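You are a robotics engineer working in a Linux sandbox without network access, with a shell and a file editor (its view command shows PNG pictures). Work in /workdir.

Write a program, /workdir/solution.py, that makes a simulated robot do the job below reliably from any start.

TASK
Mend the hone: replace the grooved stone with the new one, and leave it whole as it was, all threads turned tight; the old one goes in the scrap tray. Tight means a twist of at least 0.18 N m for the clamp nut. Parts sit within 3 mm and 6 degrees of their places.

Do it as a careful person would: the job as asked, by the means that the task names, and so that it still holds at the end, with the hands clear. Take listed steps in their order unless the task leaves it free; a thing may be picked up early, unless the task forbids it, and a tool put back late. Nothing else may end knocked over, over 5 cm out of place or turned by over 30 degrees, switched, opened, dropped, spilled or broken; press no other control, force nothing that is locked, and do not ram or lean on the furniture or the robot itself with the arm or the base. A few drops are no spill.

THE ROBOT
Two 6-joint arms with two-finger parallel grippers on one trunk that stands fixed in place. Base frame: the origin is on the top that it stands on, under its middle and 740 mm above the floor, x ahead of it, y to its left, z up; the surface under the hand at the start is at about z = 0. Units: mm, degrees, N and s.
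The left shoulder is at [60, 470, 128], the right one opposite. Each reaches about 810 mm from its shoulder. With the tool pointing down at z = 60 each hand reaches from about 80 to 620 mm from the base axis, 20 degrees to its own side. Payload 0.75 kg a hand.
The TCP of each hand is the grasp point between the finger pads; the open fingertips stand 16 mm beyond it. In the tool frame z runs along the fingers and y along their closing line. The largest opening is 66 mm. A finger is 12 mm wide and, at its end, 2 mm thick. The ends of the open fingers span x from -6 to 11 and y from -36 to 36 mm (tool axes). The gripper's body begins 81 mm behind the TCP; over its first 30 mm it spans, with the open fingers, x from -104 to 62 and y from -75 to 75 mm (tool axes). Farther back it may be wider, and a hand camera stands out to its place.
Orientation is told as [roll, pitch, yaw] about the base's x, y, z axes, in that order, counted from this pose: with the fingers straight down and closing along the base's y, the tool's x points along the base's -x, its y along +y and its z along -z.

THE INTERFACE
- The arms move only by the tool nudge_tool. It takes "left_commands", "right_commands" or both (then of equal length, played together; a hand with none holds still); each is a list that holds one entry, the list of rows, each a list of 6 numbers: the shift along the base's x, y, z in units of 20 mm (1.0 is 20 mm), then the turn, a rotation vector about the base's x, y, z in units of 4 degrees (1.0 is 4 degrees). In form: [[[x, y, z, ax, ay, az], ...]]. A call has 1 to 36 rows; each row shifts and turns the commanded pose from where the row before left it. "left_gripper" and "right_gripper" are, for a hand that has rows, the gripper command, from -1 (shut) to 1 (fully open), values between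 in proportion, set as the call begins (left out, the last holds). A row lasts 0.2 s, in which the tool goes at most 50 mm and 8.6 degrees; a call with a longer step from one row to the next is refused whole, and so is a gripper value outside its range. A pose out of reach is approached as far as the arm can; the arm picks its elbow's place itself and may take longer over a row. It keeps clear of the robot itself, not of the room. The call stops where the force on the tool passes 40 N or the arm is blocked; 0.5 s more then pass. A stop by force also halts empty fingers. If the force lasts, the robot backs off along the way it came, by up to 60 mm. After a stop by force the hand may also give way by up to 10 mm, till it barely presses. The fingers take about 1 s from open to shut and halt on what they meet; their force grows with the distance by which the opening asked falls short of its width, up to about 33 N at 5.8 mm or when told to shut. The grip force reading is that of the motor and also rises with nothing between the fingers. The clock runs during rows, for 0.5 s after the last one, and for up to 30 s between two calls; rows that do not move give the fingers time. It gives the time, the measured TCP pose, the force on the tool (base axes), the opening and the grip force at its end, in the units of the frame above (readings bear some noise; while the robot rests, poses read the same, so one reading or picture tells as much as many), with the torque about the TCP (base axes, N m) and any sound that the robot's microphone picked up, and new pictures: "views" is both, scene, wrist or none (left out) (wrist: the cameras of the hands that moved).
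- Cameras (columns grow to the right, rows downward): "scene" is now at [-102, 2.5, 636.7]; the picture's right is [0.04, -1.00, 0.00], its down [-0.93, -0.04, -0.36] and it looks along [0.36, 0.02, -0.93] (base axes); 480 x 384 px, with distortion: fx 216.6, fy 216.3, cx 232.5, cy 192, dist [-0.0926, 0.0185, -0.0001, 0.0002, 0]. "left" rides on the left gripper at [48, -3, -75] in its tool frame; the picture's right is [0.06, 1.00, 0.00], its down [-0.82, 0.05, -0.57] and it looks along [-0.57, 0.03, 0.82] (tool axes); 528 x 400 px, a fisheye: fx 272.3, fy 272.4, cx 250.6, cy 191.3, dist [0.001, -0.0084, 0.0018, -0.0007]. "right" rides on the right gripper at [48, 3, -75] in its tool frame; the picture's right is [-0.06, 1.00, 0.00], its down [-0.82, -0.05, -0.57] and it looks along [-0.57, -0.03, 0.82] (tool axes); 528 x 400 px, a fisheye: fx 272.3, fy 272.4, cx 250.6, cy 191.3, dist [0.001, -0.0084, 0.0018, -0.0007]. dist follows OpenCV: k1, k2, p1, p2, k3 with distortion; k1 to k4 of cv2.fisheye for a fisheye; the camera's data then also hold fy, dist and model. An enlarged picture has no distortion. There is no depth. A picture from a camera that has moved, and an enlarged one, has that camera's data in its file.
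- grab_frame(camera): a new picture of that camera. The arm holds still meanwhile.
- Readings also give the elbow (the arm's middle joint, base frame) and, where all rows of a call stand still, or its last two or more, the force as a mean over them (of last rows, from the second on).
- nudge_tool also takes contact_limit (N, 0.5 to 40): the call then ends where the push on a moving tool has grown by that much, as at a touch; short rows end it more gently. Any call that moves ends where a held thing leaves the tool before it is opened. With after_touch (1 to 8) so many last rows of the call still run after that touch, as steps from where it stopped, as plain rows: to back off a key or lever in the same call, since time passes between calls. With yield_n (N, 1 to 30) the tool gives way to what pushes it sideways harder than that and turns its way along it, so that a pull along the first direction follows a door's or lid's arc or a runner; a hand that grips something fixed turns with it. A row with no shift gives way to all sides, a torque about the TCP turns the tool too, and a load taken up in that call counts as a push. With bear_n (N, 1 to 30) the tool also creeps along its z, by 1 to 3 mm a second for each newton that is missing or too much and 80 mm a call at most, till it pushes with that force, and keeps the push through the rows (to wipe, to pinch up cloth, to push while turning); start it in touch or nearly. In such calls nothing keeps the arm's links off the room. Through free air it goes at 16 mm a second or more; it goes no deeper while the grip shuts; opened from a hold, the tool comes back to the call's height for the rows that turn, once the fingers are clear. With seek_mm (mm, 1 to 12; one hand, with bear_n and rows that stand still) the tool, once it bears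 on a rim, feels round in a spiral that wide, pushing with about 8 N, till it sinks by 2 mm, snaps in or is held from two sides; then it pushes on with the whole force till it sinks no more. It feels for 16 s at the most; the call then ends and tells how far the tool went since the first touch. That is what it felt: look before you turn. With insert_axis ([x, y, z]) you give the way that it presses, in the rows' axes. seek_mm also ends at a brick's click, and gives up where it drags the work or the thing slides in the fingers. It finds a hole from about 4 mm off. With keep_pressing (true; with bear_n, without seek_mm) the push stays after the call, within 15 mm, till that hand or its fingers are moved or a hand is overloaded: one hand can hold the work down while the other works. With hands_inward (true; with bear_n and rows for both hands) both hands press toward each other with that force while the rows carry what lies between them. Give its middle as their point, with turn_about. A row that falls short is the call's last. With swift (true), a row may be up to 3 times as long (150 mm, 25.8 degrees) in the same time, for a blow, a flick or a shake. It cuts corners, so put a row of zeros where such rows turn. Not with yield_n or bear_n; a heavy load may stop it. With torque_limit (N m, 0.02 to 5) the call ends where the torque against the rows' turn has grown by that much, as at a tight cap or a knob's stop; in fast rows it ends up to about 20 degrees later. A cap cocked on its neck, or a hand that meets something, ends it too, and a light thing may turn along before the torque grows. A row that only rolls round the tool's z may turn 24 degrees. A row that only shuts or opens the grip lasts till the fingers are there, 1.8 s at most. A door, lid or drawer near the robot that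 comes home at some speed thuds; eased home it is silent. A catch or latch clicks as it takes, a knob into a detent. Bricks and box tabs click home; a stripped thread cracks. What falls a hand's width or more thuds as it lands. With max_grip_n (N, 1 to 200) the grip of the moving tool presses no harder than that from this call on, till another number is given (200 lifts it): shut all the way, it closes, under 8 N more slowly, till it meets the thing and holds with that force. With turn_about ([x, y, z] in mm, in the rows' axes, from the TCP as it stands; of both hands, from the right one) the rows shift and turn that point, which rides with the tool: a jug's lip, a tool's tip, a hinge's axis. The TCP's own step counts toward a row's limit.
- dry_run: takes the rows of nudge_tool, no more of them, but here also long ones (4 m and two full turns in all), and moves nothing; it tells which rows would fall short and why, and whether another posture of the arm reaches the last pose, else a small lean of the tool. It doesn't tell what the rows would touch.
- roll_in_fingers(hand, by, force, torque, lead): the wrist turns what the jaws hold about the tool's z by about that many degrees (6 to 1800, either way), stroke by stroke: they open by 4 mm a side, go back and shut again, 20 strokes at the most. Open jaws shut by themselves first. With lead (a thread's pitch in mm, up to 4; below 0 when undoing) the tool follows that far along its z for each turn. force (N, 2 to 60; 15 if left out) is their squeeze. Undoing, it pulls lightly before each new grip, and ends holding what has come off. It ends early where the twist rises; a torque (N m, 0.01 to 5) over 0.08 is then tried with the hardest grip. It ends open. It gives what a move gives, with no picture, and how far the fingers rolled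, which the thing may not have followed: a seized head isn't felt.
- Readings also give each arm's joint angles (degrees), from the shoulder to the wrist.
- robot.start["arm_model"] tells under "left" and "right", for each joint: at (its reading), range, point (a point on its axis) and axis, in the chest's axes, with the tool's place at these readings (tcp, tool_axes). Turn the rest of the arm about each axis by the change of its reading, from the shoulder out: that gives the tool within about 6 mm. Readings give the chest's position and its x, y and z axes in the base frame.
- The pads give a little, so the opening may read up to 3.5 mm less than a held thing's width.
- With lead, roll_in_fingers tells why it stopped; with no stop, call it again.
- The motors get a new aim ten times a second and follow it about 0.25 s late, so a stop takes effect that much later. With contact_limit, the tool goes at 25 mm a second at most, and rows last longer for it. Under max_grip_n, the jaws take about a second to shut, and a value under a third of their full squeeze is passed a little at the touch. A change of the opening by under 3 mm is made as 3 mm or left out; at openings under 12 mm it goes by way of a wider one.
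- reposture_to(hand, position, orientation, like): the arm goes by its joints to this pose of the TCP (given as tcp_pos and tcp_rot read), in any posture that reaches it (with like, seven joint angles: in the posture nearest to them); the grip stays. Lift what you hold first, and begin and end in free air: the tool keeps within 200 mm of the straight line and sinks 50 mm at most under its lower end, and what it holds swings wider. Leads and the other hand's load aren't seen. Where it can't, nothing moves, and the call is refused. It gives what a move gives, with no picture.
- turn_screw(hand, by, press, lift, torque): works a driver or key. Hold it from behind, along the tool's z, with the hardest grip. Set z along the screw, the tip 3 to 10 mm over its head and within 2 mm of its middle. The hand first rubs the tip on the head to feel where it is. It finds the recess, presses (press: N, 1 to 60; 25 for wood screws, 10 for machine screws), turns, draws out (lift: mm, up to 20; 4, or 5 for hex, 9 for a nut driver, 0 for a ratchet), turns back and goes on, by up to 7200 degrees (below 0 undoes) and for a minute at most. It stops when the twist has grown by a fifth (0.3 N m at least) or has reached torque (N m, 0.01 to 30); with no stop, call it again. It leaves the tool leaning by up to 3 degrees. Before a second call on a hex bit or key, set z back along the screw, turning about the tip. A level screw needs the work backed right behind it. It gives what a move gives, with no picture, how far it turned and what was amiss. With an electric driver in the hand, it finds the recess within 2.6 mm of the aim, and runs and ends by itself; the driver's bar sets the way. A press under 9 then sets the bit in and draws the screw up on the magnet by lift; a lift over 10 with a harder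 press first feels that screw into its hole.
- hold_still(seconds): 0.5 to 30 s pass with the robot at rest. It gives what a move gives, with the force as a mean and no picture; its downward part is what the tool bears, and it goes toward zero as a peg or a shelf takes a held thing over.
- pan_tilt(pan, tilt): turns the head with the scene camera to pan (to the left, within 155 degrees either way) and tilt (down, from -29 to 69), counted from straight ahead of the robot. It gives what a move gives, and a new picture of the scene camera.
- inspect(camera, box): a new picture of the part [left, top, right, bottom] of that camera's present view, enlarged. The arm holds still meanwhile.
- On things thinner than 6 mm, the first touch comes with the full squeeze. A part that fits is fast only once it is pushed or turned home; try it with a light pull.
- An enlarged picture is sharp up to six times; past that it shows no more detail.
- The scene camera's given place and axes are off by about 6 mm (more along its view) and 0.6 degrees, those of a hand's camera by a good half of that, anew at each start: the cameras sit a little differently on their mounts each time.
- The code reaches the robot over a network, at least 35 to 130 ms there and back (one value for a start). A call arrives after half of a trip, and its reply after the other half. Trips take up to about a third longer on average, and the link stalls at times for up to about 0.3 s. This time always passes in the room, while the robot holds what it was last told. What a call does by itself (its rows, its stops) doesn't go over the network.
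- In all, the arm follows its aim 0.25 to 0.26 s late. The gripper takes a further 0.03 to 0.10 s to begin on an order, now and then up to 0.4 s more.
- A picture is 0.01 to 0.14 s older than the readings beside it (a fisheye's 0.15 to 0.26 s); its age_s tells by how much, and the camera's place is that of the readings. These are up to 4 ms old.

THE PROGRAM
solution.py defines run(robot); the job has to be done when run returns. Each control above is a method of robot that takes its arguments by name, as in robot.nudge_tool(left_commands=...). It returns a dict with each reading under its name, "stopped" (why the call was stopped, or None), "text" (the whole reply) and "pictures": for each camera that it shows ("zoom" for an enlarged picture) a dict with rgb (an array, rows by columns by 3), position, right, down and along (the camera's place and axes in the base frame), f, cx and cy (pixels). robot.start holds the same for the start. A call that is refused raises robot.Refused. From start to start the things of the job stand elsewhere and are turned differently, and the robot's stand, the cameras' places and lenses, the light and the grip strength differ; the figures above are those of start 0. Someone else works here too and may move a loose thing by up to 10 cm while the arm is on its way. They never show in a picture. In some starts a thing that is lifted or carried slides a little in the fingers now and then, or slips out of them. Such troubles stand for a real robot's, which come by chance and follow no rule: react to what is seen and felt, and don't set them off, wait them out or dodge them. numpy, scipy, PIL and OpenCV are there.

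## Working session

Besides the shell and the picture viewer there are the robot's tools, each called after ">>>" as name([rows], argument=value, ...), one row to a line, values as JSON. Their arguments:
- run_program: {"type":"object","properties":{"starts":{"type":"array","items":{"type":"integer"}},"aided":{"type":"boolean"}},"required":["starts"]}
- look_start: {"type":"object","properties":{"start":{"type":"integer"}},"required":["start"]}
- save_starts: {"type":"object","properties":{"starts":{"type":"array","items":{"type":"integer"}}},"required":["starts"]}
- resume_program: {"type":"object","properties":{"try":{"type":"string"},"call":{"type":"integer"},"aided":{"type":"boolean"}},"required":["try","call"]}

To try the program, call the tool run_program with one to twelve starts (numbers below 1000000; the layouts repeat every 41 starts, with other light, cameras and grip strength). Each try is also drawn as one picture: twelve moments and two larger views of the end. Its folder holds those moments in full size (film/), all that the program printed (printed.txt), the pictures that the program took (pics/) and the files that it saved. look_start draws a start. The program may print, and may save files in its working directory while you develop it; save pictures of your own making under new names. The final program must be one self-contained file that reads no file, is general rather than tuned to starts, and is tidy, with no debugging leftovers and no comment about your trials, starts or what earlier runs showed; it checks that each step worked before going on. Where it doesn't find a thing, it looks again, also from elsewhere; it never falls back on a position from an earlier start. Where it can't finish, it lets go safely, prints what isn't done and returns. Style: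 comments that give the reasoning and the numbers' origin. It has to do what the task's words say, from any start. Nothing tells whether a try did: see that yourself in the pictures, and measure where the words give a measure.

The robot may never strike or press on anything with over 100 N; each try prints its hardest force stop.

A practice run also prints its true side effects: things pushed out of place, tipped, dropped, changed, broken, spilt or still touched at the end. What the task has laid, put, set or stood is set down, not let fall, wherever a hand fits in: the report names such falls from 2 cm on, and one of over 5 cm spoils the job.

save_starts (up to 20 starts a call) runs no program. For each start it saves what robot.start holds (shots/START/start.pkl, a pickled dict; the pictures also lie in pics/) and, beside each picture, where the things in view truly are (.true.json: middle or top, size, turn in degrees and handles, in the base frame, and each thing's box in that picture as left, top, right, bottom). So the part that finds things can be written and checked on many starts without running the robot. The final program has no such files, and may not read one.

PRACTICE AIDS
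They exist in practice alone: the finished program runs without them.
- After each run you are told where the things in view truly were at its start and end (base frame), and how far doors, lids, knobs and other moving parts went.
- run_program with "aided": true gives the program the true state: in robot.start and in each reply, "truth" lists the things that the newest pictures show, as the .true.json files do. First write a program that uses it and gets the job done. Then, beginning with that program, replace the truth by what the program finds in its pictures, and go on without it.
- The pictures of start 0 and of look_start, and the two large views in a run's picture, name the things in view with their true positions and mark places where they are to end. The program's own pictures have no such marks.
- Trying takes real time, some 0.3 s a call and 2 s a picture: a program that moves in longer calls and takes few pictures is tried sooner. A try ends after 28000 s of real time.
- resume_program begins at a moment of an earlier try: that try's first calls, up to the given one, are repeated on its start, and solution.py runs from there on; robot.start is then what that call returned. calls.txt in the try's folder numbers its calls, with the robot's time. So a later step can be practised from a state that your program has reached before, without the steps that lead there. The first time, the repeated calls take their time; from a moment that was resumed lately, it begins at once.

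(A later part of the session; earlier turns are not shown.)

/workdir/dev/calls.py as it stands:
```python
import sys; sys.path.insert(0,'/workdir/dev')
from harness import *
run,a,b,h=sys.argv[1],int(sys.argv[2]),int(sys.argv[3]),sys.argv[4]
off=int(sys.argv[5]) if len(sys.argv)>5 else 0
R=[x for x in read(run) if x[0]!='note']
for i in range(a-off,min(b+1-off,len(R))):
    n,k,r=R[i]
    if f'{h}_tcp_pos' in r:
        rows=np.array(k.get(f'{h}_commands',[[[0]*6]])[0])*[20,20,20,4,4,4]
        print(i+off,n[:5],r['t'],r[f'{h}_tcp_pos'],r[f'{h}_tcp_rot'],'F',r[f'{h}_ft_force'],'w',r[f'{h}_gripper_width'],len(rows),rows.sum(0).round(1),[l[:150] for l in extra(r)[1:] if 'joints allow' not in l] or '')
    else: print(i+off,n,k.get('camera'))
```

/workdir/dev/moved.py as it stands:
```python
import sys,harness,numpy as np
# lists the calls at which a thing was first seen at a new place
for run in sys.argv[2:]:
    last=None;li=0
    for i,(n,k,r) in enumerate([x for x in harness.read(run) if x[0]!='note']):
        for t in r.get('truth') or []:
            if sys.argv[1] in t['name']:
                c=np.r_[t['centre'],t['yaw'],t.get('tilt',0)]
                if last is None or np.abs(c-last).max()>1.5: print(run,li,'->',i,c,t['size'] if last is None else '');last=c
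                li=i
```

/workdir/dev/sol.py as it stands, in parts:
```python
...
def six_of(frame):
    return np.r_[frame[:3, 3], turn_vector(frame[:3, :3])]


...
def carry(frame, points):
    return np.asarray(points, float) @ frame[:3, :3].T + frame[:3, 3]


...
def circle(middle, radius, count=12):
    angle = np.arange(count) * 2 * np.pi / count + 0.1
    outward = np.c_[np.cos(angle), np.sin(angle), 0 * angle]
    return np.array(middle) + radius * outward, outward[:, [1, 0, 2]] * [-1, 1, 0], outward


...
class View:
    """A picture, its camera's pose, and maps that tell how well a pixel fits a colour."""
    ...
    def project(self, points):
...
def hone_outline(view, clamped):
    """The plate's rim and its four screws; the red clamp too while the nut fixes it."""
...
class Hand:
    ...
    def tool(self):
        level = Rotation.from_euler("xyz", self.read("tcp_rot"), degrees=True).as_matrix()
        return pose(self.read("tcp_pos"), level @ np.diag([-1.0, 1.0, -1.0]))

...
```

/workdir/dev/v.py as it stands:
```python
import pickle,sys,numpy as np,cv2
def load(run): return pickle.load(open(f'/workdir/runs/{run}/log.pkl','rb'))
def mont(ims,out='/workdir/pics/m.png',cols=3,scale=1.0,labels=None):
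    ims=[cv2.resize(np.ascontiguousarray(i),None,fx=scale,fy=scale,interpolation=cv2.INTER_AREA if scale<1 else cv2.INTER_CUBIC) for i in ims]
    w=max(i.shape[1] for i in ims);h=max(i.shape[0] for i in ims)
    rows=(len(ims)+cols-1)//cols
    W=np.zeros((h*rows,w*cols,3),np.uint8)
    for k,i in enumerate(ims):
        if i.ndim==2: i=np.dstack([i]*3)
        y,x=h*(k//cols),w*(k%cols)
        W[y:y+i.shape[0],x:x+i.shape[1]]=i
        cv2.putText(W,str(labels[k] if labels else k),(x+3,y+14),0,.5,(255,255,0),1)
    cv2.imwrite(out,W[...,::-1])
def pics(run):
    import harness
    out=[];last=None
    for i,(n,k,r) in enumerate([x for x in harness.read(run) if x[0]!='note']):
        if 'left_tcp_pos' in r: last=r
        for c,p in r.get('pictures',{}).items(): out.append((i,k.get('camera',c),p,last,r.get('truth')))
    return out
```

```bash
cd /workdir; grep -v "fit \|rise\|search" runs/040_start105/log.txt | cut -c1-130 | awk '$1>100 && $1<345'; cd dev; python3 moved.py 'new stone' 040_start105;python3 moved.py 'grooved' 040_start105; python3 moved.py 'stone clamp' 040_start105
```

```text
101 == state 101 t 163.7 1 take the nut off
111     hold clamp [ 1.5 -0.1 -0.7  0.  -0.3 -1.5]
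112     spot [  45. -145.] 45.984497 215.0
114     hold clamp [ 1.7 -0.1 -0.7  0.  -0.1 -1.5]
120     put at 13.7
124     spot [  95. -120.] 31.968998 161.969
126     hold clamp [  2.4  -0.1  -0.4  -0.3 -20.4  -0.4]
131     put at 15.4
135     spot [  45. -180.] 28.0 215.0
137     hold clamp [  3.9  -0.1  -2.8  -0.4 -41.8  -0.1]
141     put at 28.1
145     spot [ 100. -115.] 25.984499 155.9845
147     hold clamp [  5.8  -0.   -5.4  -0.4 -40.7  -0.1]
151     put at 37.4
155     spot [  45. -145.] 50.937996 215.0
157     hold clamp [  6.7  -0.   -4.6  -0.4 -40.5  -0.1]
164     put at 9.7
170     found clamp [105.7 -79.9  14.8  -0.4   0.5  -8.1]
170 == state 170 t 256.9 2 take the clamp off
182     hold grooved stone [ 1.6 -0.   0.9  0.   0.4  0.1]
191     in tray 0.12 [[ 54.   0.  15.]
197     found grooved stone [-40.   36.1  47.7 -39.6  -2.2 151.7]
202     draw clear 24
219     found grooved stone [16.8 82.   8.9  0.3 -0.6 -6.9]
224     near [ 3.  -5.6  2.6 -0.1  0.6  0.3]
234     hold grooved stone [ 1.8  0.1 -0.3  0.   0.5  0.6]
237     hold grooved stone [ 0.   0.  -0.7  0.  -0.4  0.8]
251     put at 3.2
255     in tray 0.99 [[-57.  -0.  15.]
255 == state 255 t 399.6 3 scrap the grooved stone
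257     found new stone [-288.2   12.9   22.7   -0.1   -0.4  124.6]
261     near [-0.5  2.4  0.2  0.  -0.5  0.1]
271     hold new stone [ 0.3 -0.   0.5 -0.  -0.   0. ]
279     hold new stone [ 0.5 -0.   0.6 -0.  -0.   0. ]
290     hold new stone [ 0.7  0.   1.2 -0.  10.8  0.2]
292     off new stone [ 3.89 -0.09 14.26 -0.1  11.93 -0.12]
296     spot [ 45. 180.] 69.92249 208.86047
298     hold new stone [ 0.7 -0.   1.2  0.  10.8  0.3]
309     put at -6.3
313     found new stone [-188.3 -109.3   24.    -0.    -1.1 -178. ]
317     near [ 3.1 -2.7 -5.1  0.1 -0.4  0.5]
326     hold new stone [ 2.5 -0.  -1.   0.   0.6  0.1]
332     hold new stone [ 2.  -0.  -1.1  0.   0.3  0.1]
338     hold new stone [ 2.  -0.  -0.6 -0.  10.8  0.2]
340     off new stone [ 3.87 -0.84 14.07 -0.42 11.97  1.23]
344     spot [ 45. 180.] 69.92249 208.86047
040_start105 0 -> 0 [ 164.  267.   13. -145.    0.] [130.0, 36.0, 26.0]
040_start105 269 -> 270 [ 165.  272.   79. -145.    1.] 
040_start105 271 -> 272 [144.  66.  65. -90.   0.] 
040_start105 272 -> 273 [145.  65.  56. -90.   0.] 
040_start105 276 -> 277 [143.  67.  52. -90.   0.] 
040_start105 277 -> 278 [144.  63.  56. -90.   0.] 
040_start105 279 -> 280 [146.  64.  56. -90.   0.] 
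040_start105 281 -> 282 [144.  66.  54. -90.   0.] 
040_start105 284 -> 285 [144.  64.  55. -90.   0.] 
040_start105 285 -> 286 [145.  63.  48. -90.   3.] 
040_start105 286 -> 287 [145.  62.  40. -90.  11.] 
040_start105 288 -> 289 [145.  66.  38. -90.  12.] 
040_start105 294 -> 295 [145.  67.  42. -90.  12.] 
040_start105 296 -> 297 [ 47. 179.  56. -87.   0.] 
040_start105 298 -> 299 [ 47. 178.  30. -87.   1.] 
040_start105 299 -> 300 [ 46. 177.  28. -87.   1.] 
040_start105 300 -> 301 [ 46. 177.  25. -87.   1.] 
040_start105 302 -> 303 [ 46. 177.  21. -87.   1.] 
040_start105 303 -> 304 [ 46. 176.  18. -87.   1.] 
040_start105 304 -> 305 [ 46. 178.  16. -87.   1.] 
040_start105 305 -> 306 [ 46. 176.  13. -88.   1.] 
040_start105 324 -> 325 [ 47. 182.  82. -88.   0.] 
040_start105 326 -> 327 [146.  65.  62. -90.   0.] 
040_start105 327 -> 328 [144.  65.  54. -90.   0.] 
040_start105 328 -> 329 [145.  63.  57. -90.   0.] 
040_start105 330 -> 331 [145.  64.  55. -90.   0.] 
040_start105 332 -> 333 [145.  63.  53. -90.   0.] 
040_start105 333 -> 334 [145.  65.  55. -90.   0.] 
040_start105 334 -> 335 [144.  66.  48. -90.   3.] 
040_start105 335 -> 336 [144.  62.  40. -90.  12.] 
040_start105 336 -> 337 [146.  66.  38. -89.  12.] 
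040_start105 342 -> 343 [145.  68.  43. -89.  12.] 
040_start105 344 -> 345 [ 44. 178.  55. -87.   0.] 
040_start105 346 -> 347 [ 46. 179.  30. -88.   0.] 
040_start105 347 -> 348 [ 47. 177.  28. -87.   1.] 
040_start105 349 -> 350 [ 48. 176.  24. -87.   1.] 
040_start105 350 -> 351 [ 47. 177.  21. -87.   1.] 
040_start105 351 -> 352 [ 47. 177.  19. -87.   1.] 
040_start105 352 -> 353 [ 48. 176.  15. -87.   1.] 
040_start105 354 -> 355 [ 48. 175.  13. -87.   0.] 
040_start105 368 -> 369 [ 49. 179.  85. -87.   0.] 
040_start105 370 -> 371 [144.  65.  63. -90.   0.] 
040_start105 371 -> 372 [143.  66.  56. -90.   0.] 
040_start105 372 -> 373 [144.  66.  58. -90.   0.] 
040_start105 373 -> 374 [146.  65.  54. -90.   0.] 
040_start105 376 -> 377 [145.  64.  58. -90.   1.] 
040_start105 378 -> 379 [145.  67.  54. -90.   1.] 
040_start105 379 -> 380 [145.  64.  56. -90.   0.] 
040_start105 383 -> 384 [145.  63.  48. -90.   3.] 
040_start105 384 -> 385 [145.  63.  40. -90.  12.] 
040_start105 386 -> 387 [144.  61.  41. -90.  12.] 
040_start105 387 -> 388 [146.  67.  38. -90.  12.] 
040_start105 393 -> 394 [146.  68.  43. -90.  12.] 
040_start105 395 -> 396 [ 46. 178.  56. -87.   1.] 
040_start105 397 -> 398 [ 47. 178.  30. -87.   0.] 
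040_start105 398 -> 399 [ 46. 177.  32. -87.   1.] 
040_start105 399 -> 400 [ 46. 176.  29. -87.   1.] 
040_start105 400 -> 401 [ 46. 177.  26. -88.   0.] 
040_start105 401 -> 402 [ 46. 178.  24. -88.   0.] 
040_start105 402 -> 403 [ 46. 177.  20. -87.   0.] 
040_start105 404 -> 405 [ 46. 177.  17. -88.   0.] 
040_start105 405 -> 406 [ 46. 176.  14. -88.   0.] 
040_start105 421 -> 422 [ 47. 183.  80. -88.   1.] 
040_start105 423 -> 424 [147.  64.  63. -90.   0.] 
040_start105 424 -> 425 [144.  65.  57. -90.   0.] 
040_start105 428 -> 429 [144.  67.  54. -90.   0.] 
040_start105 429 -> 430 [146.  64.  56. -90.   0.] 
040_start105 431 -> 432 [143.  64.  56. -90.   1.] 
040_start105 434 -> 435 [145.  63.  56. -90.   1.] 
040_start105 439 -> 440 [144.  65.  55. -90.   0.] 
040_start105 442 -> 443 [145.  65.  57. -90.   0.] 
040_start105 450 -> 451 [145.  63.  48. -90.   3.] 
040_start105 451 -> 452 [145.  62.  41. -90.  11.] 
040_start105 452 -> 453 [146.  66.  38. -90.  12.] 
040_start105 458 -> 459 [146.  67.  43. -90.  12.] 
040_start105 460 -> 461 [ 44. 180.  54. -87.   1.] 
040_start105 462 -> 463 [ 48. 179.  32. -87.   1.] 
040_start105 463 -> 464 [ 47. 177.  29. -87.   1.] 
040_start105 464 -> 465 [ 47. 177.  27. -87.   1.] 
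040_start105 465 -> 466 [ 47. 178.  23. -87.   1.] 
040_start105 466 -> 467 [ 47. 177.  21. -87.   1.] 
040_start105 467 -> 468 [ 47. 176.  18. -88.   1.] 
040_start105 468 -> 469 [ 47. 174.  17. -88.   1.] 
040_start105 469 -> 470 [ 47. 176.  14. -88.   1.] 
040_start105 472 -> 473 [ 47. 174.  13. -88.   1.] 
040_start105 488 -> 489 [ 47. 181.  84. -88.   0.] 
040_start105 490 -> 491 [145.  66.  62. -90.   0.] 
040_start105 491 -> 492 [145.  63.  56. -90.   0.] 
040_start105 492 -> 493 [146.  65.  55. -90.   0.] 
040_start105 493 -> 494 [144.  66.  54. -90.   0.] 
040_start105 494 -> 495 [144.  64.  56. -90.   0.] 
040_start105 498 -> 499 [144.  66.  47. -90.   4.] 
040_start105 499 -> 500 [145.  62.  40. -90.  11.] 
040_start105 502 -> 503 [139.  62.  39. -95.  12.] 
040_start105 0 -> 0 [145.  75.  25. -90.   0.] [130.0, 36.0, 26.0]
040_start105 180 -> 181 [139.  73.  86. -89.   1.] 
040_start105 183 -> 184 [ 176.   29.   50. -116.   58.] 
040_start105 211 -> 212 [ 184.   30.   45. -119.   85.] 
040_start105 212 -> 213 [ 165.   -7.   63. -123.   79.] 
040_start105 213 -> 214 [ 172.  -11.   57. -121.  106.] 
040_start105 214 -> 215 [219. -29.  13. -98. 180.] 
040_start105 232 -> 233 [213. -33.  86. -97. 179.] 
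040_start105 235 -> 236 [  94. -246.   71. -125.  180.] 
040_start105 237 -> 238 [  98. -247.   44. -126.  179.] 
040_start105 238 -> 239 [  96. -248.   39. -126.  179.] 
040_start105 239 -> 240 [  96. -247.   37. -126.  179.] 
040_start105 240 -> 241 [  97. -248.   35. -126.  179.] 
040_start105 241 -> 242 [  97. -247.   33. -126.  179.] 
040_start105 242 -> 243 [  97. -246.   31. -126.  179.] 
040_start105 243 -> 244 [  96. -247.   29. -126.  179.] 
040_start105 244 -> 245 [  96. -247.   26. -126.  179.] 
040_start105 245 -> 246 [  97. -248.   23. -126.  179.] 
040_start105 246 -> 247 [  97. -247.   20. -126.  179.] 
040_start105 247 -> 248 [  98. -247.   18. -126.  179.] 
040_start105 0 -> 0 [145.  -1.  45. -90.   0.] [78.0, 36.0, 14.0]
040_start105 108 -> 109 [146.  -1.  45. -92.   0.] 
040_start105 109 -> 110 [142.  -3.  85. -91.   0.] 
040_start105 112 -> 113 [  53. -132.   44.  -90.    0.] 
040_start105 114 -> 115 [  52. -133.   22.  -89.   17.] 
040_start105 115 -> 116 [  52. -133.   20.  -89.   20.] 
040_start105 116 -> 117 [  55. -134.   21.  -89.   21.] 
040_start105 118 -> 119 [  54. -132.   20.  -89.   20.] 
040_start105 122 -> 123 [  54. -131.   27.  -89.   20.] 
040_start105 124 -> 125 [ 101. -108.   42.  -89.   21.] 
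040_start105 126 -> 127 [ 104. -105.   25.  -91.   13.] 
040_start105 127 -> 128 [ 105. -105.   21.  -91.   21.] 
040_start105 129 -> 130 [ 106. -103.   20.  -91.   20.] 
040_start105 133 -> 134 [ 106. -102.   29.  -91.   20.] 
040_start105 135 -> 136 [  57. -170.   36.  -90.   22.] 
040_start105 137 -> 138 [  66. -159.   32.  -92.    5.] 
040_start105 140 -> 141 [  66. -162.   31.  -91.    6.] 
040_start105 143 -> 144 [  64. -162.   40.  -90.    6.] 
040_start105 145 -> 146 [106. -96.  55. -89.   3.] 
040_start105 147 -> 148 [106. -98.  46. -89.   2.] 
040_start105 149 -> 150 [107. -99.  44. -90.   2.] 
040_start105 153 -> 154 [ 106. -100.   51.  -89.    2.] 
040_start105 155 -> 156 [  69. -125.   44.  -92.    5.] 
040_start105 157 -> 158 [  66. -122.   23.  -93.   18.] 
040_start105 158 -> 159 [  67. -125.   25.  -94.   17.] 
040_start105 159 -> 160 [  66. -124.   23.  -93.   17.] 
040_start105 160 -> 161 [  66. -120.   21.  -93.   19.] 
040_start105 163 -> 164 [  65. -118.   21.  -92.   18.] 
040_start105 164 -> 165 [  62. -117.    7.  -98.    0.] 
```

View /workdir/runs/040_start105/film.png

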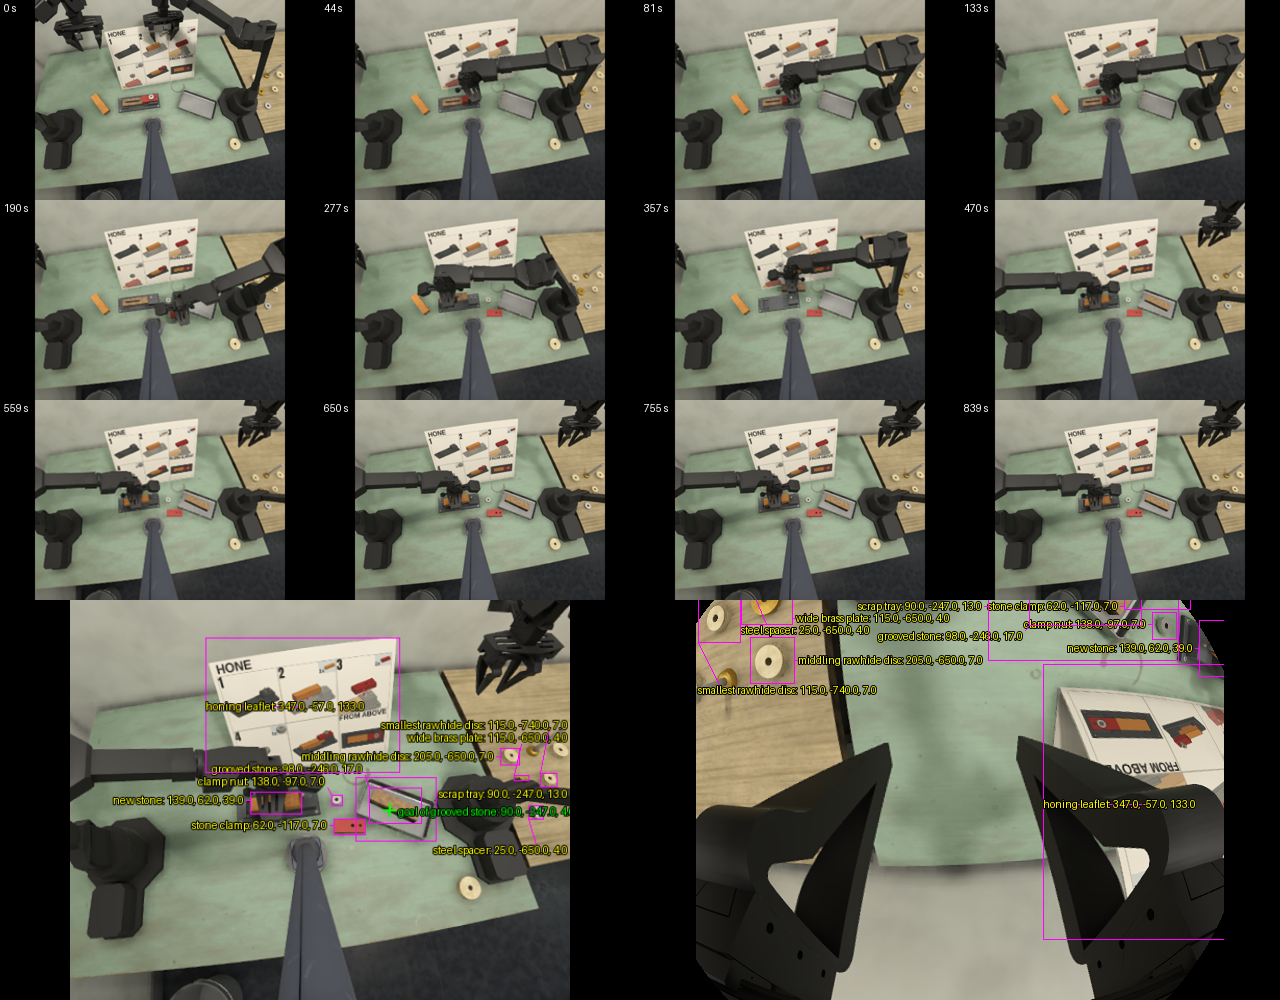

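```bash
cd /workdir && head -22 runs/040_start105/log.txt | cut -c1-130; cd dev; cat > t.py <<'EOF'
from v import *
import pickle,sys
from sol import *
run='040_start105'
job=pickle.load(open(f'/workdir/runs/{run}/state_255.pkl','rb'))
h=job.far
ims=[];lab=[]
for p in pics(run):
    if p[0] in (9,10,12,14,16,279):
        im=p[2]['rgb'].copy()
        job.readings=p[3]
        v=View(p[2],h.tool@h.mount)
        for kind,pts,_,_ in hone_outline(v,True)(h.hone):
            for u in v.project(carry(h.hone,pts)): cv2.circle(im,tuple(int(x) for x in u),1,(0,255,255),-1)
        ims.append(im);lab.append(p[0])
mont(ims,labels=lab,cols=3,scale=0.85)
print(six_of(h.hone),six_of(job.near.hone),six_of(job.hone))
EOF
python3 t.py
```

```text
7     search red solid 0.88 [142. -20.] -90
7     search solid table 0.90 [  90. -256.] 60
7     search orange table 0.92 [166. 260.] 36
9     fit 0.89 [ 3.2  2.9 -3.7  0.1  0.   0.1]
10     search red solid 0.88 [136. -32.] -90
10     fit 0.95 [-3.2 -0.4  6.8  0.3 -3.6 -2.8]
12     fit 0.96 [-1.3  0.7  0.4  0.2 -0.1  0.1]
14     fit 0.82 [ 8.7  0.   0.   0.  -0.4  0. ]
16     fit 0.84 [ 1.3  0.1 -0.3  0.1  0.   0.1]
19     fit 0.90 [-2.7  1.8  3.8 -0.4  0.5 -0.1]
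20     search red solid 0.89 [148.  10.] -96
20     fit 0.94 [0.5 3.  1.1 3.2 2.5 4.2]
22     fit 0.94 [-0.2 -3.3  0.4 -0.1  0.2  0.3]
24     fit 0.94 [ 0.3 -2.2 -0.3 -0.1  0.2  0.2]
24 == state 24 t 41.4 0 find the things
32     fit 0.93 [-2.  -0.2  0.4  0.   0.6  0. ]
32     hold nut [-1.4 -0.2  0.6  0.   0.6  0. ]
32     rise 1.1 1.5
40     fit 0.92 [-1.8 -0.3 -0.1 -0.   1.   0. ]
40     hold nut [-2.4 -0.3  0.3 -0.   1.   0. ]
40     rise 2.6 2.5
45     fit 0.96 [-1.6 -0.1 -0.1 -0.   0.7  0. ]
[134.2  -33.79   5.17  -2.21  -2.64 -92.83] [143.57   4.86  -3.55   4.    -1.22 -92.12] [142. -20.   0.  -0.  -0. -90.]
```

View /workdir/pics/m.png

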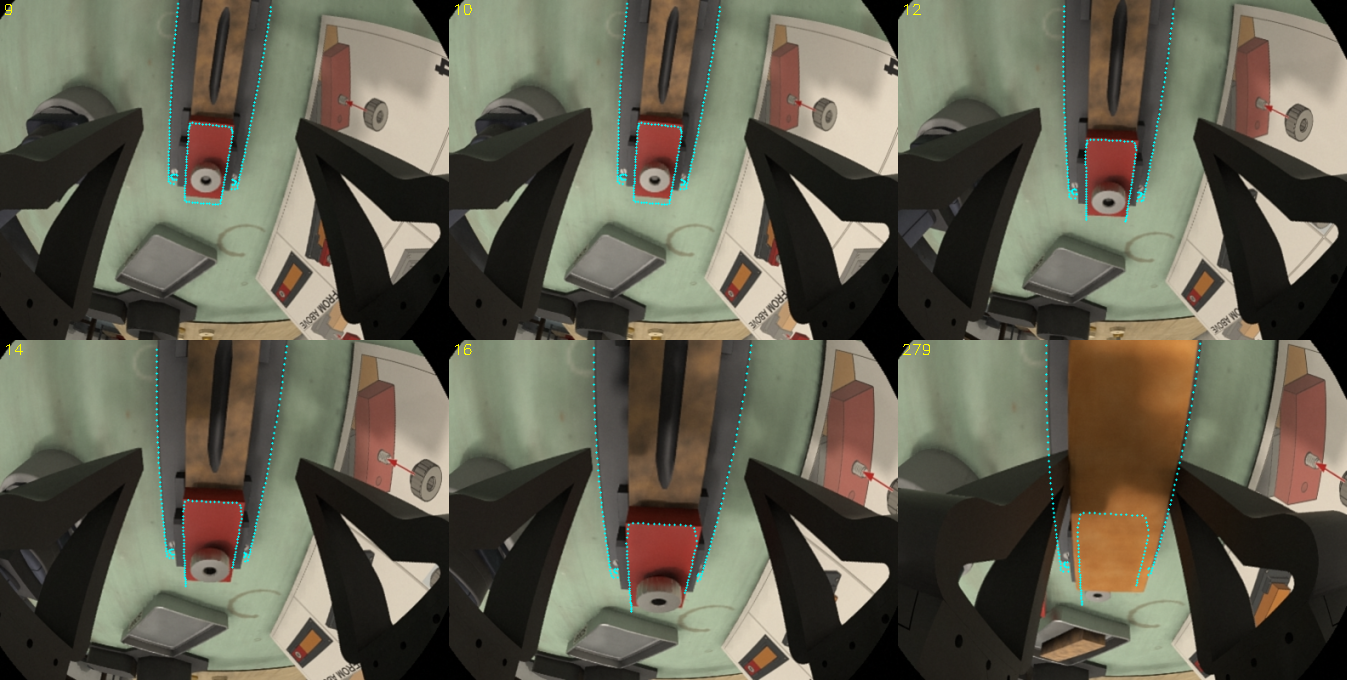

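```bash
cd /workdir/dev; cat > t.py <<'EOF'
from v import *
import pickle,sys
from sol import *
run='040_start105'
job=pickle.load(open(f'/workdir/runs/{run}/state_255.pkl','rb'))
h=job.far
ims=[];lab=[]
for p in pics(run):
    if p[0] in (12,14,16):
        job.readings=p[3]
        v=View(p[2],h.tool@h.mount)
        ims+= [p[2]['rgb'][130:340,170:330],(v.maps['red']*255).astype(np.uint8)[130:340,170:330],(v.maps['steel']*255).astype(np.uint8)[130:340,170:330]]
        if p[0]==14: print(p[2]['rgb'][165:200:2,250].tolist())
mont(ims,cols=5,scale=1.7)
EOF
python3 t.py
```

```text
[[97, 74, 53], [80, 61, 42], [50, 36, 25], [42, 30, 20], [42, 26, 18], [41, 13, 8], [46, 11, 6], [49, 13, 7], [54, 15, 10], [61, 16, 11], [65, 20, 13], [69, 16, 9], [125, 48, 40], [149, 60, 53], [147, 57, 49], [146, 56, 49], [147, 58, 51], [147, 58, 50]]
```

View /workdir/pics/m.png

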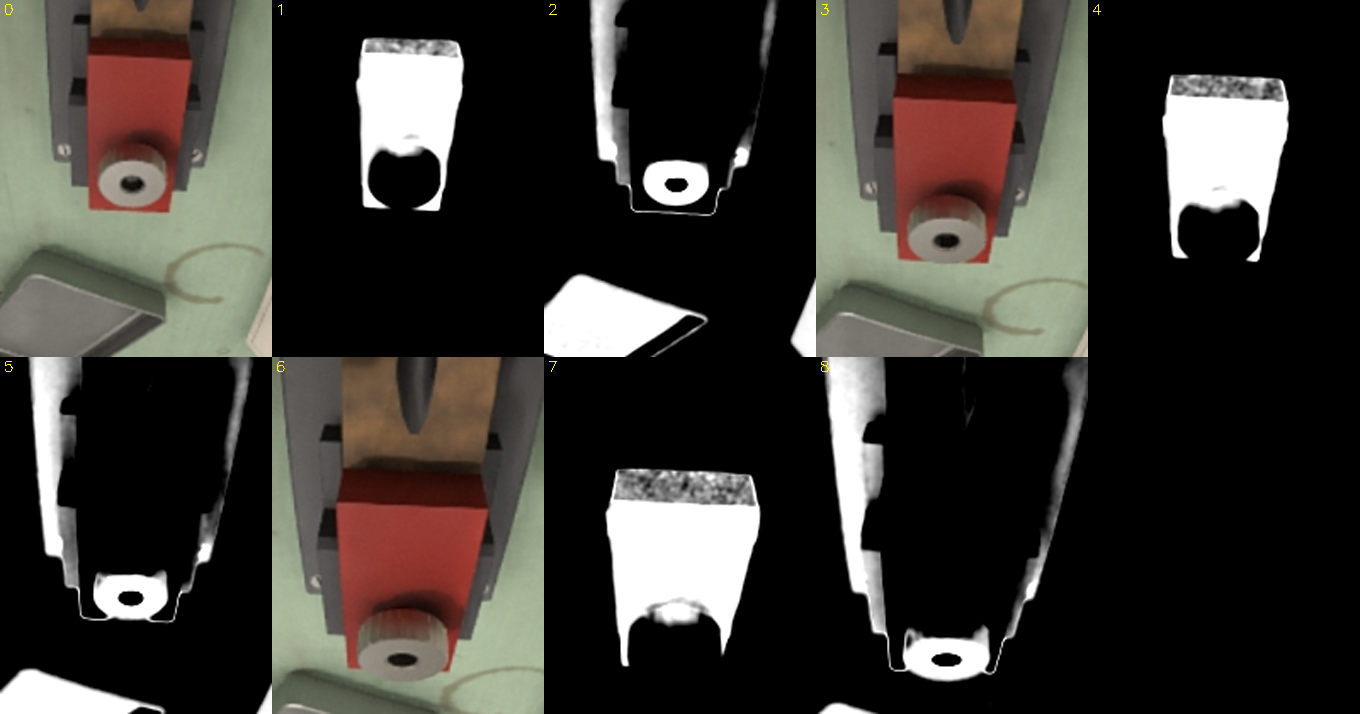

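```bash
cd /workdir; f(){ grep -v "fit \|rise\|search" runs/040_start$1/log.txt | cut -c1-110 | awk -v a=$2 -v b=$3 '$1>=a && $1<=b'; }; echo 117; f 117 240 275; (cd dev; python3 moved.py 'clamp nut' 040_start117 | tail -6); echo 120; f 120 240 365; echo 107; f 107 190 260
```

```text
117
240     off clamp [-0.9  -0.15  1.1   0.04 -0.01  0.2 ]
244     seen clamp [-0.72 -0.08  0.87 -0.04 -0.44  0.15]
244 == state 244 t 413.1 5 put the clamp on
246     found nut [124.9 -87.8   8.8  -0.2  -0.1  13.1]
248     found nut [124.9 -87.5   8.7  -0.2  -0.1  13.1]
252     near [ 3.1  2.1  0.9  0.  -0.  -0. ]
040_start117 88 -> 89 [  64. -139.   16.  176.    0.] 
040_start117 89 -> 90 [  64. -137.   14.  176.    0.] 
040_start117 90 -> 91 [  63. -139.   11.  176.    0.] 
040_start117 92 -> 93 [  63. -138.    7.  176.    0.] 
040_start117 95 -> 96 [  63. -136.    7.  176.    0.] 
040_start117 256 -> 257 [  39. -149.   13.  107.   90.] 
120
243     hold nut [-2.2 -0.1 -0.  -0.   0.3 -0. ]
249     hold nut [-2.2 -0.1 -0.   0.   0.3 -0. ]
262     hold nut [-2.2 -0.1 -0.1  0.   0.2 -0. ]
263     off nut [-2.44 -0.69  9.7  -0.22  0.84  0.09]
267     spot [ 155. -115.] 70.0 135.0
269     hold nut [-0.9 -0.1 -0.2 -0.  -1.4 -0. ]
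278     put at -0.1
282     found nut [108.3   9.6   5.9  -0.1   0.1  -9.5]
284     found nut [108.7   9.8   5.8  -0.1   0.1  -9.5]
288     near [-1.3  0.4  1.2 -0.   0.   0. ]
295     hold nut [-1.7 -0.2 -0.5  0.   0.2 -0. ]
303     hold nut [-1.7 -0.2 -0.5  0.   0.3 -0. ]
311     hold nut [-1.7 -0.1 -0.6  0.   0.1 -0. ]
312     off nut [-0.23  0.01  8.16 -0.    0.14  0.09]
315     hold nut [-1.7 -0.1 -0.6  0.   0.2  0. ]
317     hold nut [-1.7 -0.1 -0.6  0.   0.2  0. ]
321     spot [ 155. -115.] 70.0 135.0
323     hold nut [-1.7 -0.1 -0.6 -0.  -0.1  0. ]
332     put at -0.2
336     found nut [107.3   9.7   6.   -0.1   0.1  -9.4]
338     found nut [107.3  10.1   5.9  -0.    0.1  -9.4]
342     near [-0.9  0.3  0.7  0.   0.   0. ]
349     hold nut [-1.5 -0.2 -0.4  0.   0.   0. ]
357     hold nut [-1.5 -0.2 -0.4  0.   0.1  0. ]
364     hold nut [-1.4 -0.1 -0.5  0.  -0.  -0. ]
365     off nut [-0.26 -0.07  8.07 -0.1   0.13  0.29]
107
200     put at 1.1
204     in tray 0.97 [[-69.   3.  15.]
204 == state 204 t 301.3 3 scrap the grooved stone
206     found new stone [-320.4  115.7   21.8   -0.6   -3.1   58.4]
210     near [-0.2 -8.3 -1.5 -0.1 -1.   1.1]
218     found new stone [-323.5  113.6   20.7    3.3   -0.7 -121.7]
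226     near [-4.7 -7.4 -0.8 -0.1 -0.8  1.2]
234     found new stone [-323.2  114.1   20.8    3.3   -0.7 -121.6]
238     near [-4.  -6.6 -0.6 -0.1 -0.6  1.1]
244     hold new stone [-3.2  0.1 -0.4 -0.  -0.2  0.5]
252     hold new stone [-2.4  0.1 -0.  -0.  -0.1  0.4]
260     hold new stone [-2.3  0.1  0.2 -0.  -1.3  0.4]
```

```bash
cd /workdir; f(){ grep -v "fit \|search" runs/040_start$1/log.txt | cut -c1-110 | awk -v a=$2 -v b=$3 '$1>=a && $1<=b'; }; echo 106; f 106 110 135;f 106 180 215;  f 106 270 370; echo 121; f 121 165 200; cd dev; python3 moved.py 'new stone' 040_start106 040_start121 | awk '($4>180 && $4<200 && /106/) || ($4>165 && $4<185 && /start121/)';  python3 moved.py 'clamp nut' 040_start106 | awk '$4>275 && $4<335'
```

```text
106
118     hold clamp [ 0.9 -0.1  2.7 -0.   0.1 -0. ]
119     spot [140. -70.] 30.0 142.95349
121     hold clamp [ 1.3 -0.1  2.9 -0.   1.4 -0. ]
125     put at 24.4
129     spot [225. -95.] 57.937996 60.0
131     hold clamp [ 3.7 -0.2 11.5 -0.  11.9 -0.2]
184     hold new stone [-1.8  0.  -0.2 -0.  -0.1  0.3]
192     found new stone [ -87.2   -2.5   29.8   -6.9    0.3 -179.5]
198     near [ 1.1 -1.7  1.   0.2  0.3  0.1]
205     hold new stone [-1.9  0.  -0.5  0.  -0.1 -0. ]
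211     hold new stone [-1.5  0.  -0.2  0.  -0.2 -0. ]
271     found nut [279.1 141.7  23.8   1.6   1.5 -43.5]
275     near [ 3.5  3.4  0.4 -0.   0.   0. ]
288     found nut [278.1 139.5  24.2   1.6   1.6 -43.4]
290     found nut [278.3 138.6  23.7   1.5   1.5 -43.4]
294     near [3.7 3.3 0.8 0.  0.  0. ]
302     hold nut [ 1.2 -0.2  0.4  0.   0.4 -0. ]
308     hold nut [ 1.2 -0.2  0.5  0.   0.7 -0. ]
319     hold nut [ 1.5 -0.1  0.4  0.   1.   0. ]
320     off nut [-0.56 -0.    8.48  0.09  0.42 -0.1 ]
323     hold nut [ 1.5 -0.1  0.4 -0.   0.9 -0. ]
323     rise 8.5 9.5
325     hold nut [ 1.6 -0.1  0.4  0.   0.7 -0. ]
325     rise 15.2 15.2
329     spot [140. -70.] 30.0 142.95349
331     hold nut [ 1.5 -0.1  0.4 -0.   1.   0. ]
340     put at 0.4
344     found nut [61.7  1.4 14.   0.1  0.1  2.1]
346     found nut [61.6  1.2 12.7  0.1  0.   2.1]
350     near [ 3.5  1.9 -1.5  0.  -0.  -0. ]
360     hold nut [-1.  -0.1 -1.   0.   0.7 -0. ]
368     hold nut [-1.  -0.1 -1.   0.   0.7 -0. ]
121
168     hold new stone [-3.   0.1  1.9  0.   0.8  0.5]
178     found new stone [-211.7    0.8   21.4    0.3    0.  -101.8]
182     near [-4.6 -1.9 -3.5 -0.1  0.1  0.9]
187     hold new stone [-2.4  0.   1.   0.   0.7  0.3]
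191     hold new stone [-2.9  0.1 -2.4  0.  -0.   0.2]
198     hold new stone [-2.6  0.  -2.3  0.   0.1  0.2]
040_start106 182 -> 183 [294. 339.  87. 174.   0.] 
040_start106 184 -> 185 [145.  78.  30.  91.   4.] 
040_start121 165 -> 166 [229. 291.  13.  15.   0.] 
040_start121 166 -> 167 [231. 297.  78.  16.   1.] 
040_start121 168 -> 169 [143. 204.  13. -11.   0.] 
040_start106 279 -> 280 [ 267. -294.    7.  113.    0.] 
040_start106 280 -> 281 [ 266. -295.    7.  116.    0.] 
040_start106 300 -> 301 [ 268. -298.   72.  117.    1.] 
040_start106 302 -> 303 [144. -11.  79. 160.   1.] 
040_start106 303 -> 304 [145. -10.  73. 160.   1.] 
040_start106 304 -> 305 [145.  -8.  72. 160.   1.] 
040_start106 305 -> 306 [145.  -6.  72. 160.   1.] 
040_start106 306 -> 307 [145.  -8.  73. 160.   1.] 
040_start106 309 -> 310 [145. -10.  72. 160.   1.] 
040_start106 314 -> 315 [145.  -9.  68. 160.   1.] 
040_start106 321 -> 322 [145.  -9.  68. 101.   1.] 
040_start106 323 -> 324 [145.  -7.  74. 101.   1.] 
040_start106 325 -> 326 [145.  -7.  71. 101.   2.] 
040_start106 327 -> 328 [145.  -8.  76. 101.   2.] 
040_start106 329 -> 330 [147. -72.  43. 164.   0.] 
040_start106 331 -> 332 [145. -73.  18. 164.   0.] 
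040_start106 332 -> 333 [145. -74.  16. 164.   0.] 
040_start106 333 -> 334 [144. -73.  14. 164.   0.] 
```

```bash
cd /workdir/dev; python3 calls.py 040_start107 205 240 left | cut -c1-150; python3 moved.py 'new stone' 040_start107 | head -5; python3 calls.py 040_start106 276 284 right | cut -c1-170;python3 calls.py 040_start106 311 326 right | cut -c1-150; python3 calls.py 040_start117 253 258 right | cut -c1-170
```

```text
205 nudge 304.6 [208.6, 342.6, 115.9] [-3.8, 0.8, -29.9] F [0.4, 0.2, -0.4] w 66.0 12 [ -40.   -87.8 -144.4   -3.6    1.9  -30. ] 
206 grab_frame left
207 dry_run None
208 nudge 306.7 [193.4, 329.1, 76.4] [-3.9, 1.3, -26.5] F [1.1, -0.3, -0.7] w 66.0 7 [-15.4 -13.3 -39.8   0.    0.5   3.5] 
209 nudge 308.6 [191.6, 328.6, 58.4] [-3.9, 1.0, -26.5] F [-1.1, 0.1, -1.0] w 66.0 7 [ -1.2  -0.6 -18.1  -0.   -0.    0. ] 
210 grab_frame left
211 nudge 309.7 [191.6, 328.5, 58.5] [-3.9, 0.9, -26.5] F [-0.9, 0.2, -1.1] w 47.9 1 [0. 0. 0. 0. 0. 0.] 
212 nudge 311.5 [193.1, 330.5, 43.8] [-4.1, 1.4, -25.8] F [-0.6, -1.3, 4.4] w 47.9 9 [  3.    5.5 -34.4   0.7   1.    1. ] ['stops so far: 1, the hard
213 repos 312.2 [192.6, 330.9, 44.0] [-3.9, 1.5, -25.8] F [0.6, -1.3, 1.3] w 47.9 1 [0 0 0 0 0 0] ['stops so far: 1, the hardest at 56 N']
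214 repos 313.0 [192.6, 331.0, 43.9] [-3.9, 1.5, -25.8] F [0.5, -0.5, 2.8] w 47.9 1 [0 0 0 0 0 0] ['stops so far: 1, the hardest at 56 N']
215 nudge 314.3 [192.5, 330.9, 43.9] [-3.9, 1.6, -25.8] F [-1.0, -0.4, -1.9] w 47.9 4 [ 3.  -2.6  3.3 -0.6 -0.7 -0. ] ['stops so far: 1, the hardest a
216 nudge 316.9 [196.0, 330.1, 96.2] [-3.9, 1.2, -26.0] F [-0.1, -0.4, 0.2] w 47.9 10 [ 3.   0.7 51.7  0.   0.1 -0. ] ['stops so far: 1, the hardest a
217 nudge 318.8 [195.6, 329.9, 117.2] [-3.8, 1.3, -25.5] F [0.1, 0.4, 0.0] w 66.0 7 [-0.8 -0.4 20.6  0.2  0.2  0.4] ['stops so far: 1, the hardest at 
218 grab_frame left
219 dry_run None
220 nudge 320.9 [191.1, 331.2, 77.0] [-3.9, 1.8, -26.3] F [0.9, -0.4, -0.1] w 66.0 7 [ -4.7   2.4 -41.7   0.    0.1  -1.2] ['stops so far: 1, the hard
221 nudge 322.9 [188.5, 334.0, 56.0] [-3.8, 1.6, -26.5] F [0.1, -0.5, -1.3] w 66.0 7 [ -1.2  -0.2 -19.1  -0.   -0.2  -0.2] ['stops so far: 1, the hard
222 nudge 324.2 [188.7, 333.8, 54.8] [-3.7, 1.9, -26.7] F [-1.0, 2.0, -0.7] w 66.0 4 [ 0.5 -1.1 -0.7 -0.  -0.  -0.1] ['stops so far: 1, the hardest at
223 nudge 325.6 [191.0, 330.9, 55.2] [-3.9, 1.4, -26.7] F [-0.6, -0.1, -0.4] w 66.0 4 [ 0.3 -0.9 -0.7 -0.1 -0.1  0. ] ['stops so far: 1, the hardest a
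224 nudge 326.9 [190.5, 330.7, 55.1] [-3.9, 1.4, -26.7] F [0.5, 0.4, 0.3] w 66.0 4 [-0.7  0.4  0.2  0.   0.   0. ] ['stops so far: 1, the hardest at 5
225 nudge 328.3 [189.9, 331.5, 55.8] [-3.9, 1.3, -26.8] F [-0.5, -1.2, 0.0] w 66.0 4 [-0.5  0.5 -0.1  0.   0.   0. ] ['stops so far: 1, the hardest at
226 grab_frame left
227 nudge 329.3 [189.8, 331.5, 55.8] [-3.9, 1.3, -26.8] F [-0.4, -0.3, 0.6] w 47.9 1 [0. 0. 0. 0. 0. 0.] ['stops so far: 1, the hardest at 56 N']
228 nudge 331.1 [192.3, 331.4, 43.7] [-3.9, 1.7, -25.9] F [-1.0, -0.2, 4.8] w 47.9 9 [  6.2   2.9 -31.7   0.6   0.8   1.2] ['stops so far: 2, the hard
229 repos 331.8 [191.4, 331.8, 43.7] [-3.8, 2.0, -26.1] F [-0.3, 0.1, 7.4] w 47.9 1 [0 0 0 0 0 0] ['stops so far: 2, the hardest at 59 N']
230 repos 332.6 [191.5, 331.8, 43.7] [-3.8, 2.0, -26.1] F [-0.4, 0.2, 7.0] w 47.9 1 [0 0 0 0 0 0] ['stops so far: 2, the hardest at 59 N']
231 nudge 333.9 [191.5, 331.6, 43.8] [-3.8, 2.0, -26.0] F [-0.6, 0.5, 1.6] w 47.9 4 [ 3.1 -2.7  3.4 -0.6 -0.7  0. ] ['stops so far: 2, the hardest at 
232 nudge 336.5 [194.2, 332.5, 95.5] [-3.9, 1.9, -25.9] F [0.5, -0.3, -0.8] w 47.9 10 [ 3.1  0.6 52.   0.  -0.   0.1] ['stops so far: 2, the hardest a
233 nudge 338.4 [197.0, 330.5, 116.3] [-3.7, 1.6, -25.7] F [-0.9, 0.7, -0.6] w 66.0 7 [ 1.5 -1.4 21.1 -0.1 -0.3  0.4] ['stops so far: 2, the hardest a
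234 grab_frame left
235 dry_run None
236 nudge 340.5 [191.4, 332.6, 74.5] [-3.8, 1.3, -26.5] F [0.1, 0.1, -0.7] w 66.0 7 [ -5.4   1.5 -41.2  -0.1  -0.   -0.9] ['stops so far: 2, the harde
237 nudge 342.5 [190.7, 330.8, 57.6] [-4.0, 1.5, -26.4] F [1.2, -0.4, -0.9] w 66.0 7 [ -1.1  -1.2 -17.5   0.    0.1  -0. ] ['stops so far: 2, the hard
238 grab_frame left
239 nudge 343.5 [190.7, 330.8, 57.7] [-4.0, 1.5, -26.4] F [-0.1, 0.2, -0.9] w 47.9 1 [0. 0. 0. 0. 0. 0.] ['stops so far: 2, the hardest at 59 N']
240 nudge 345.9 [194.2, 333.5, 24.5] [-3.8, 2.0, -25.7] F [-1.0, 0.5, -0.9] w 47.9 9 [  4.9   2.6 -33.5   0.4   0.5   0.9] ['stops so far: 2, the hard
040_start107 0 -> 0 [199. 336.  13. 149.   0.] [130.0, 36.0, 26.0]
040_start107 241 -> 242 [198. 333.  13. 148.   0.] 
040_start107 242 -> 243 [204. 336.  83. 150.   1.] 
040_start107 244 -> 245 [96. 78. 61. 90.  1.] 
040_start107 245 -> 246 [96. 76. 55. 90.  1.] 
276 nudge 451.3 [265.9, -285.4, 51.2] [2.3, -2.3, 44.5] F [-1.5, -0.4, 0.6] w 37.5 1 [0. 0. 0. 0. 0. 0.] 
277 nudge 453.6 [266.3, -286.4, 18.8] [2.5, -2.2, 44.9] F [0.3, 0.9, 0.0] w 37.5 9 [  0.5  -2.6 -32.4  -0.    0.1   0. ] 
278 nudge 455.0 [265.5, -288.1, 17.7] [2.4, -2.0, 44.6] F [0.5, 0.4, -0.4] w 37.5 4 [-0.1 -1.   0.  -0.1 -0.1 -0.2] 
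279 nudge 456.4 [265.6, -288.1, 17.7] [2.4, -2.0, 44.6] F [-0.4, 1.2, -0.1] w 37.5 4 [ 0.3 -0.  -0.6  0.  -0.1 -0. ] 
280 nudge 457.4 [265.8, -288.2, 17.7] [2.4, -2.0, 44.7] F [0.4, 0.5, -0.8] w 24.6 1 [0. 0. 0. 0. 0. 0.] 
281 nudge 459.2 [265.9, -291.3, 51.9] [2.5, -1.7, 44.7] F [-1.0, 0.1, -2.2] w 0.0 16 [ 1.4 -3.7 67.3 -0.1  0.1  0.1] ['stopped in row 7 (right hand): the held thing left 
282 repos 460.0 [265.8, -291.3, 51.5] [2.5, -1.6, 44.8] F [-0.1, 0.3, 1.4] w 0.0 1 [0 0 0 0 0 0] 
283 repos 460.8 [265.8, -291.5, 51.2] [2.5, -1.6, 44.8] F [0.0, 0.3, 1.9] w 0.0 1 [0 0 0 0 0 0] 
284 nudge 462.2 [266.0, -291.7, 51.3] [2.4, -1.6, 44.7] F [0.0, -1.1, -0.8] w 0.0 4 [ 3.3  2.5  4.6  0.7 -0.9 -0. ] 
311 nudge 500.1 [137.2, -2.0, 84.1] [2.3, -1.5, 87.9] F [-0.1, -0.4, 0.3] w 24.6 4 [ 0.   0.5 -0.3  0.1 -0.1  0.1] 
312 nudge 501.5 [136.4, -1.3, 84.3] [2.2, -1.7, 87.9] F [0.0, 2.1, -0.4] w 24.6 4 [-0.   0.3  0.2  0.1 -0.1  0.1] 
313 nudge 502.9 [136.8, -1.3, 84.4] [2.2, -1.8, 88.0] F [1.1, 0.6, -1.4] w 24.6 4 [ 0.3  0.   0.1 -0.  -0.   0.1] 
314 nudge 504.5 [137.5, -0.8, 82.4] [2.1, -1.8, 88.0] F [0.6, 1.5, -1.0] w 24.6 5 [ 0.1  0.2 -2.6 -0.  -0.   0. ] 
315 nudge 506.1 [137.0, -0.8, 79.4] [2.2, -1.5, 88.0] F [-0.2, -1.3, -0.7] w 24.3 5 [-0.1  0.2 -2.5  0.   0.  -0. ] 
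316 nudge 507.8 [137.1, -0.6, 78.9] [2.2, -1.6, 88.0] F [-0.3, -2.6, -2.0] w 24.3 5 [-0.1  0.2 -2.5  0.  -0.  -0. ] 
317 nudge 509.3 [137.0, -0.9, 78.1] [2.1, -1.7, 88.0] F [-0.6, -4.8, 2.3] w 24.3 5 [-0.1  0.2 -2.5  0.   0.   0. ] 
318 nudge 510.7 [137.1, -0.5, 78.8] [2.1, -1.8, 87.9] F [-0.4, -2.3, -2.0] w 24.3 4 [ 0.2 -0.2  3.8 -0.  -0.1 -0. ] 
319 inspect right
320 inspect right
321 nudge 512.4 [137.1, -0.5, 78.1] [2.1, -1.8, 88.0] F [0.2, -5.2, -0.1] w 24.3 4 [ 0.   0.5 -1.3  0.1 -0.  -0.1] 
322 nudge 514.6 [138.3, -1.1, 79.8] [1.9, 0.7, 28.2] F [-0.5, -4.0, -0.1] w 24.3 8 [  1.1  -0.8  -0.1  -2.2   2.6 -59.9] 
323 inspect right
324 nudge 516.7 [138.4, 0.4, 85.5] [1.9, 0.6, 28.3] F [1.2, -1.4, -1.0] w 24.3 6 [ 0.4 -0.4  9.   0.2  0.1  0.2] 
325 inspect right
326 repos 517.7 [138.4, 0.0, 82.7] [1.6, 0.9, 28.3] F [-1.0, 0.1, 1.0] w 24.3 1 [0 0 0 0 0 0] 
253 nudge 424.9 [57.9, -135.3, 49.5] [0.7, -1.1, 105.2] F [-0.9, 0.9, -0.9] w 37.6 1 [0. 0. 0. 0. 0. 0.] 
254 nudge 427.2 [61.8, -138.5, 18.2] [0.4, -1.1, 104.8] F [-0.2, -0.1, 0.2] w 37.6 8 [  2.9  -1.6 -31.5  -0.   -0.   -0. ] 
255 nudge 428.6 [60.7, -137.2, 18.2] [0.7, -1.5, 105.2] F [-0.4, 0.0, 0.1] w 37.6 4 [-0.4  0.5  0.1  0.   0.1  0.1] 
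256 nudge 429.9 [61.1, -137.3, 18.2] [0.6, -1.4, 105.3] F [0.3, 1.6, 0.4] w 24.3 1 [0. 0. 0. 0. 0. 0.] 
257 nudge 432.4 [62.1, -139.0, 73.7] [0.9, -1.1, 105.4] F [-0.2, 0.6, -2.4] w 0.0 18 [ 1.  -3.1 80.4  0.1  0.   0.3] ['stopped in row 10 (right hand): the held thing left
258 repos 433.4 [62.4, -139.1, 73.2] [0.8, -0.9, 105.3] F [0.0, 1.3, 1.6] w 0.0 1 [0 0 0 0 0 0] 
```

```bash
cd /workdir/dev; cat > t.py <<'EOF'
from v import *
P=[p for p in pics('040_start117') if 257<p[0]<272]
Q=[p for p in pics('040_start105') if 185<p[0]<200]
mont([p[2]['rgb'] for p in P+Q][:6],labels=[p[0] for p in P+Q],scale=0.9)
EOF
python3 t.py; grep -v "fit " ../runs/040_start117/log.txt | awk '$1>257 && $1<272' | cut -c1-80
```

```text
264     search steel table 0.46 [  31. -146.] -75
264     search steel not steel 0.46 [  31. -146.] -75
264     search steel not steel 0.40 [  33. -154.] -75
264     search steel not steel 0.30 [ 165. -152.] -75
264     search steel not steel 0.30 [ 154. -160.] -75
266     search steel table 0.34 [  35. -151.] 0
268     search steel table 0.02 [181. 166.] -88
268     search steel not steel 0.40 [106. 159.] -88
268     search steel not steel 0.35 [110. 144.] -88
268     search steel not steel 0.28 [116. 114.] -88
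268     search steel not steel 0.22 [119.  96.] -88
270     search steel table 0.01 [219. -98.] -60
270     search steel not steel 0.22 [ 273. -266.] -60
270     search steel not steel 0.24 [ 265. -268.] -60
270     search steel not steel 0.26 [ 209. -165.] -60
270     search steel not steel 0.27 [ 206. -182.] -60
```

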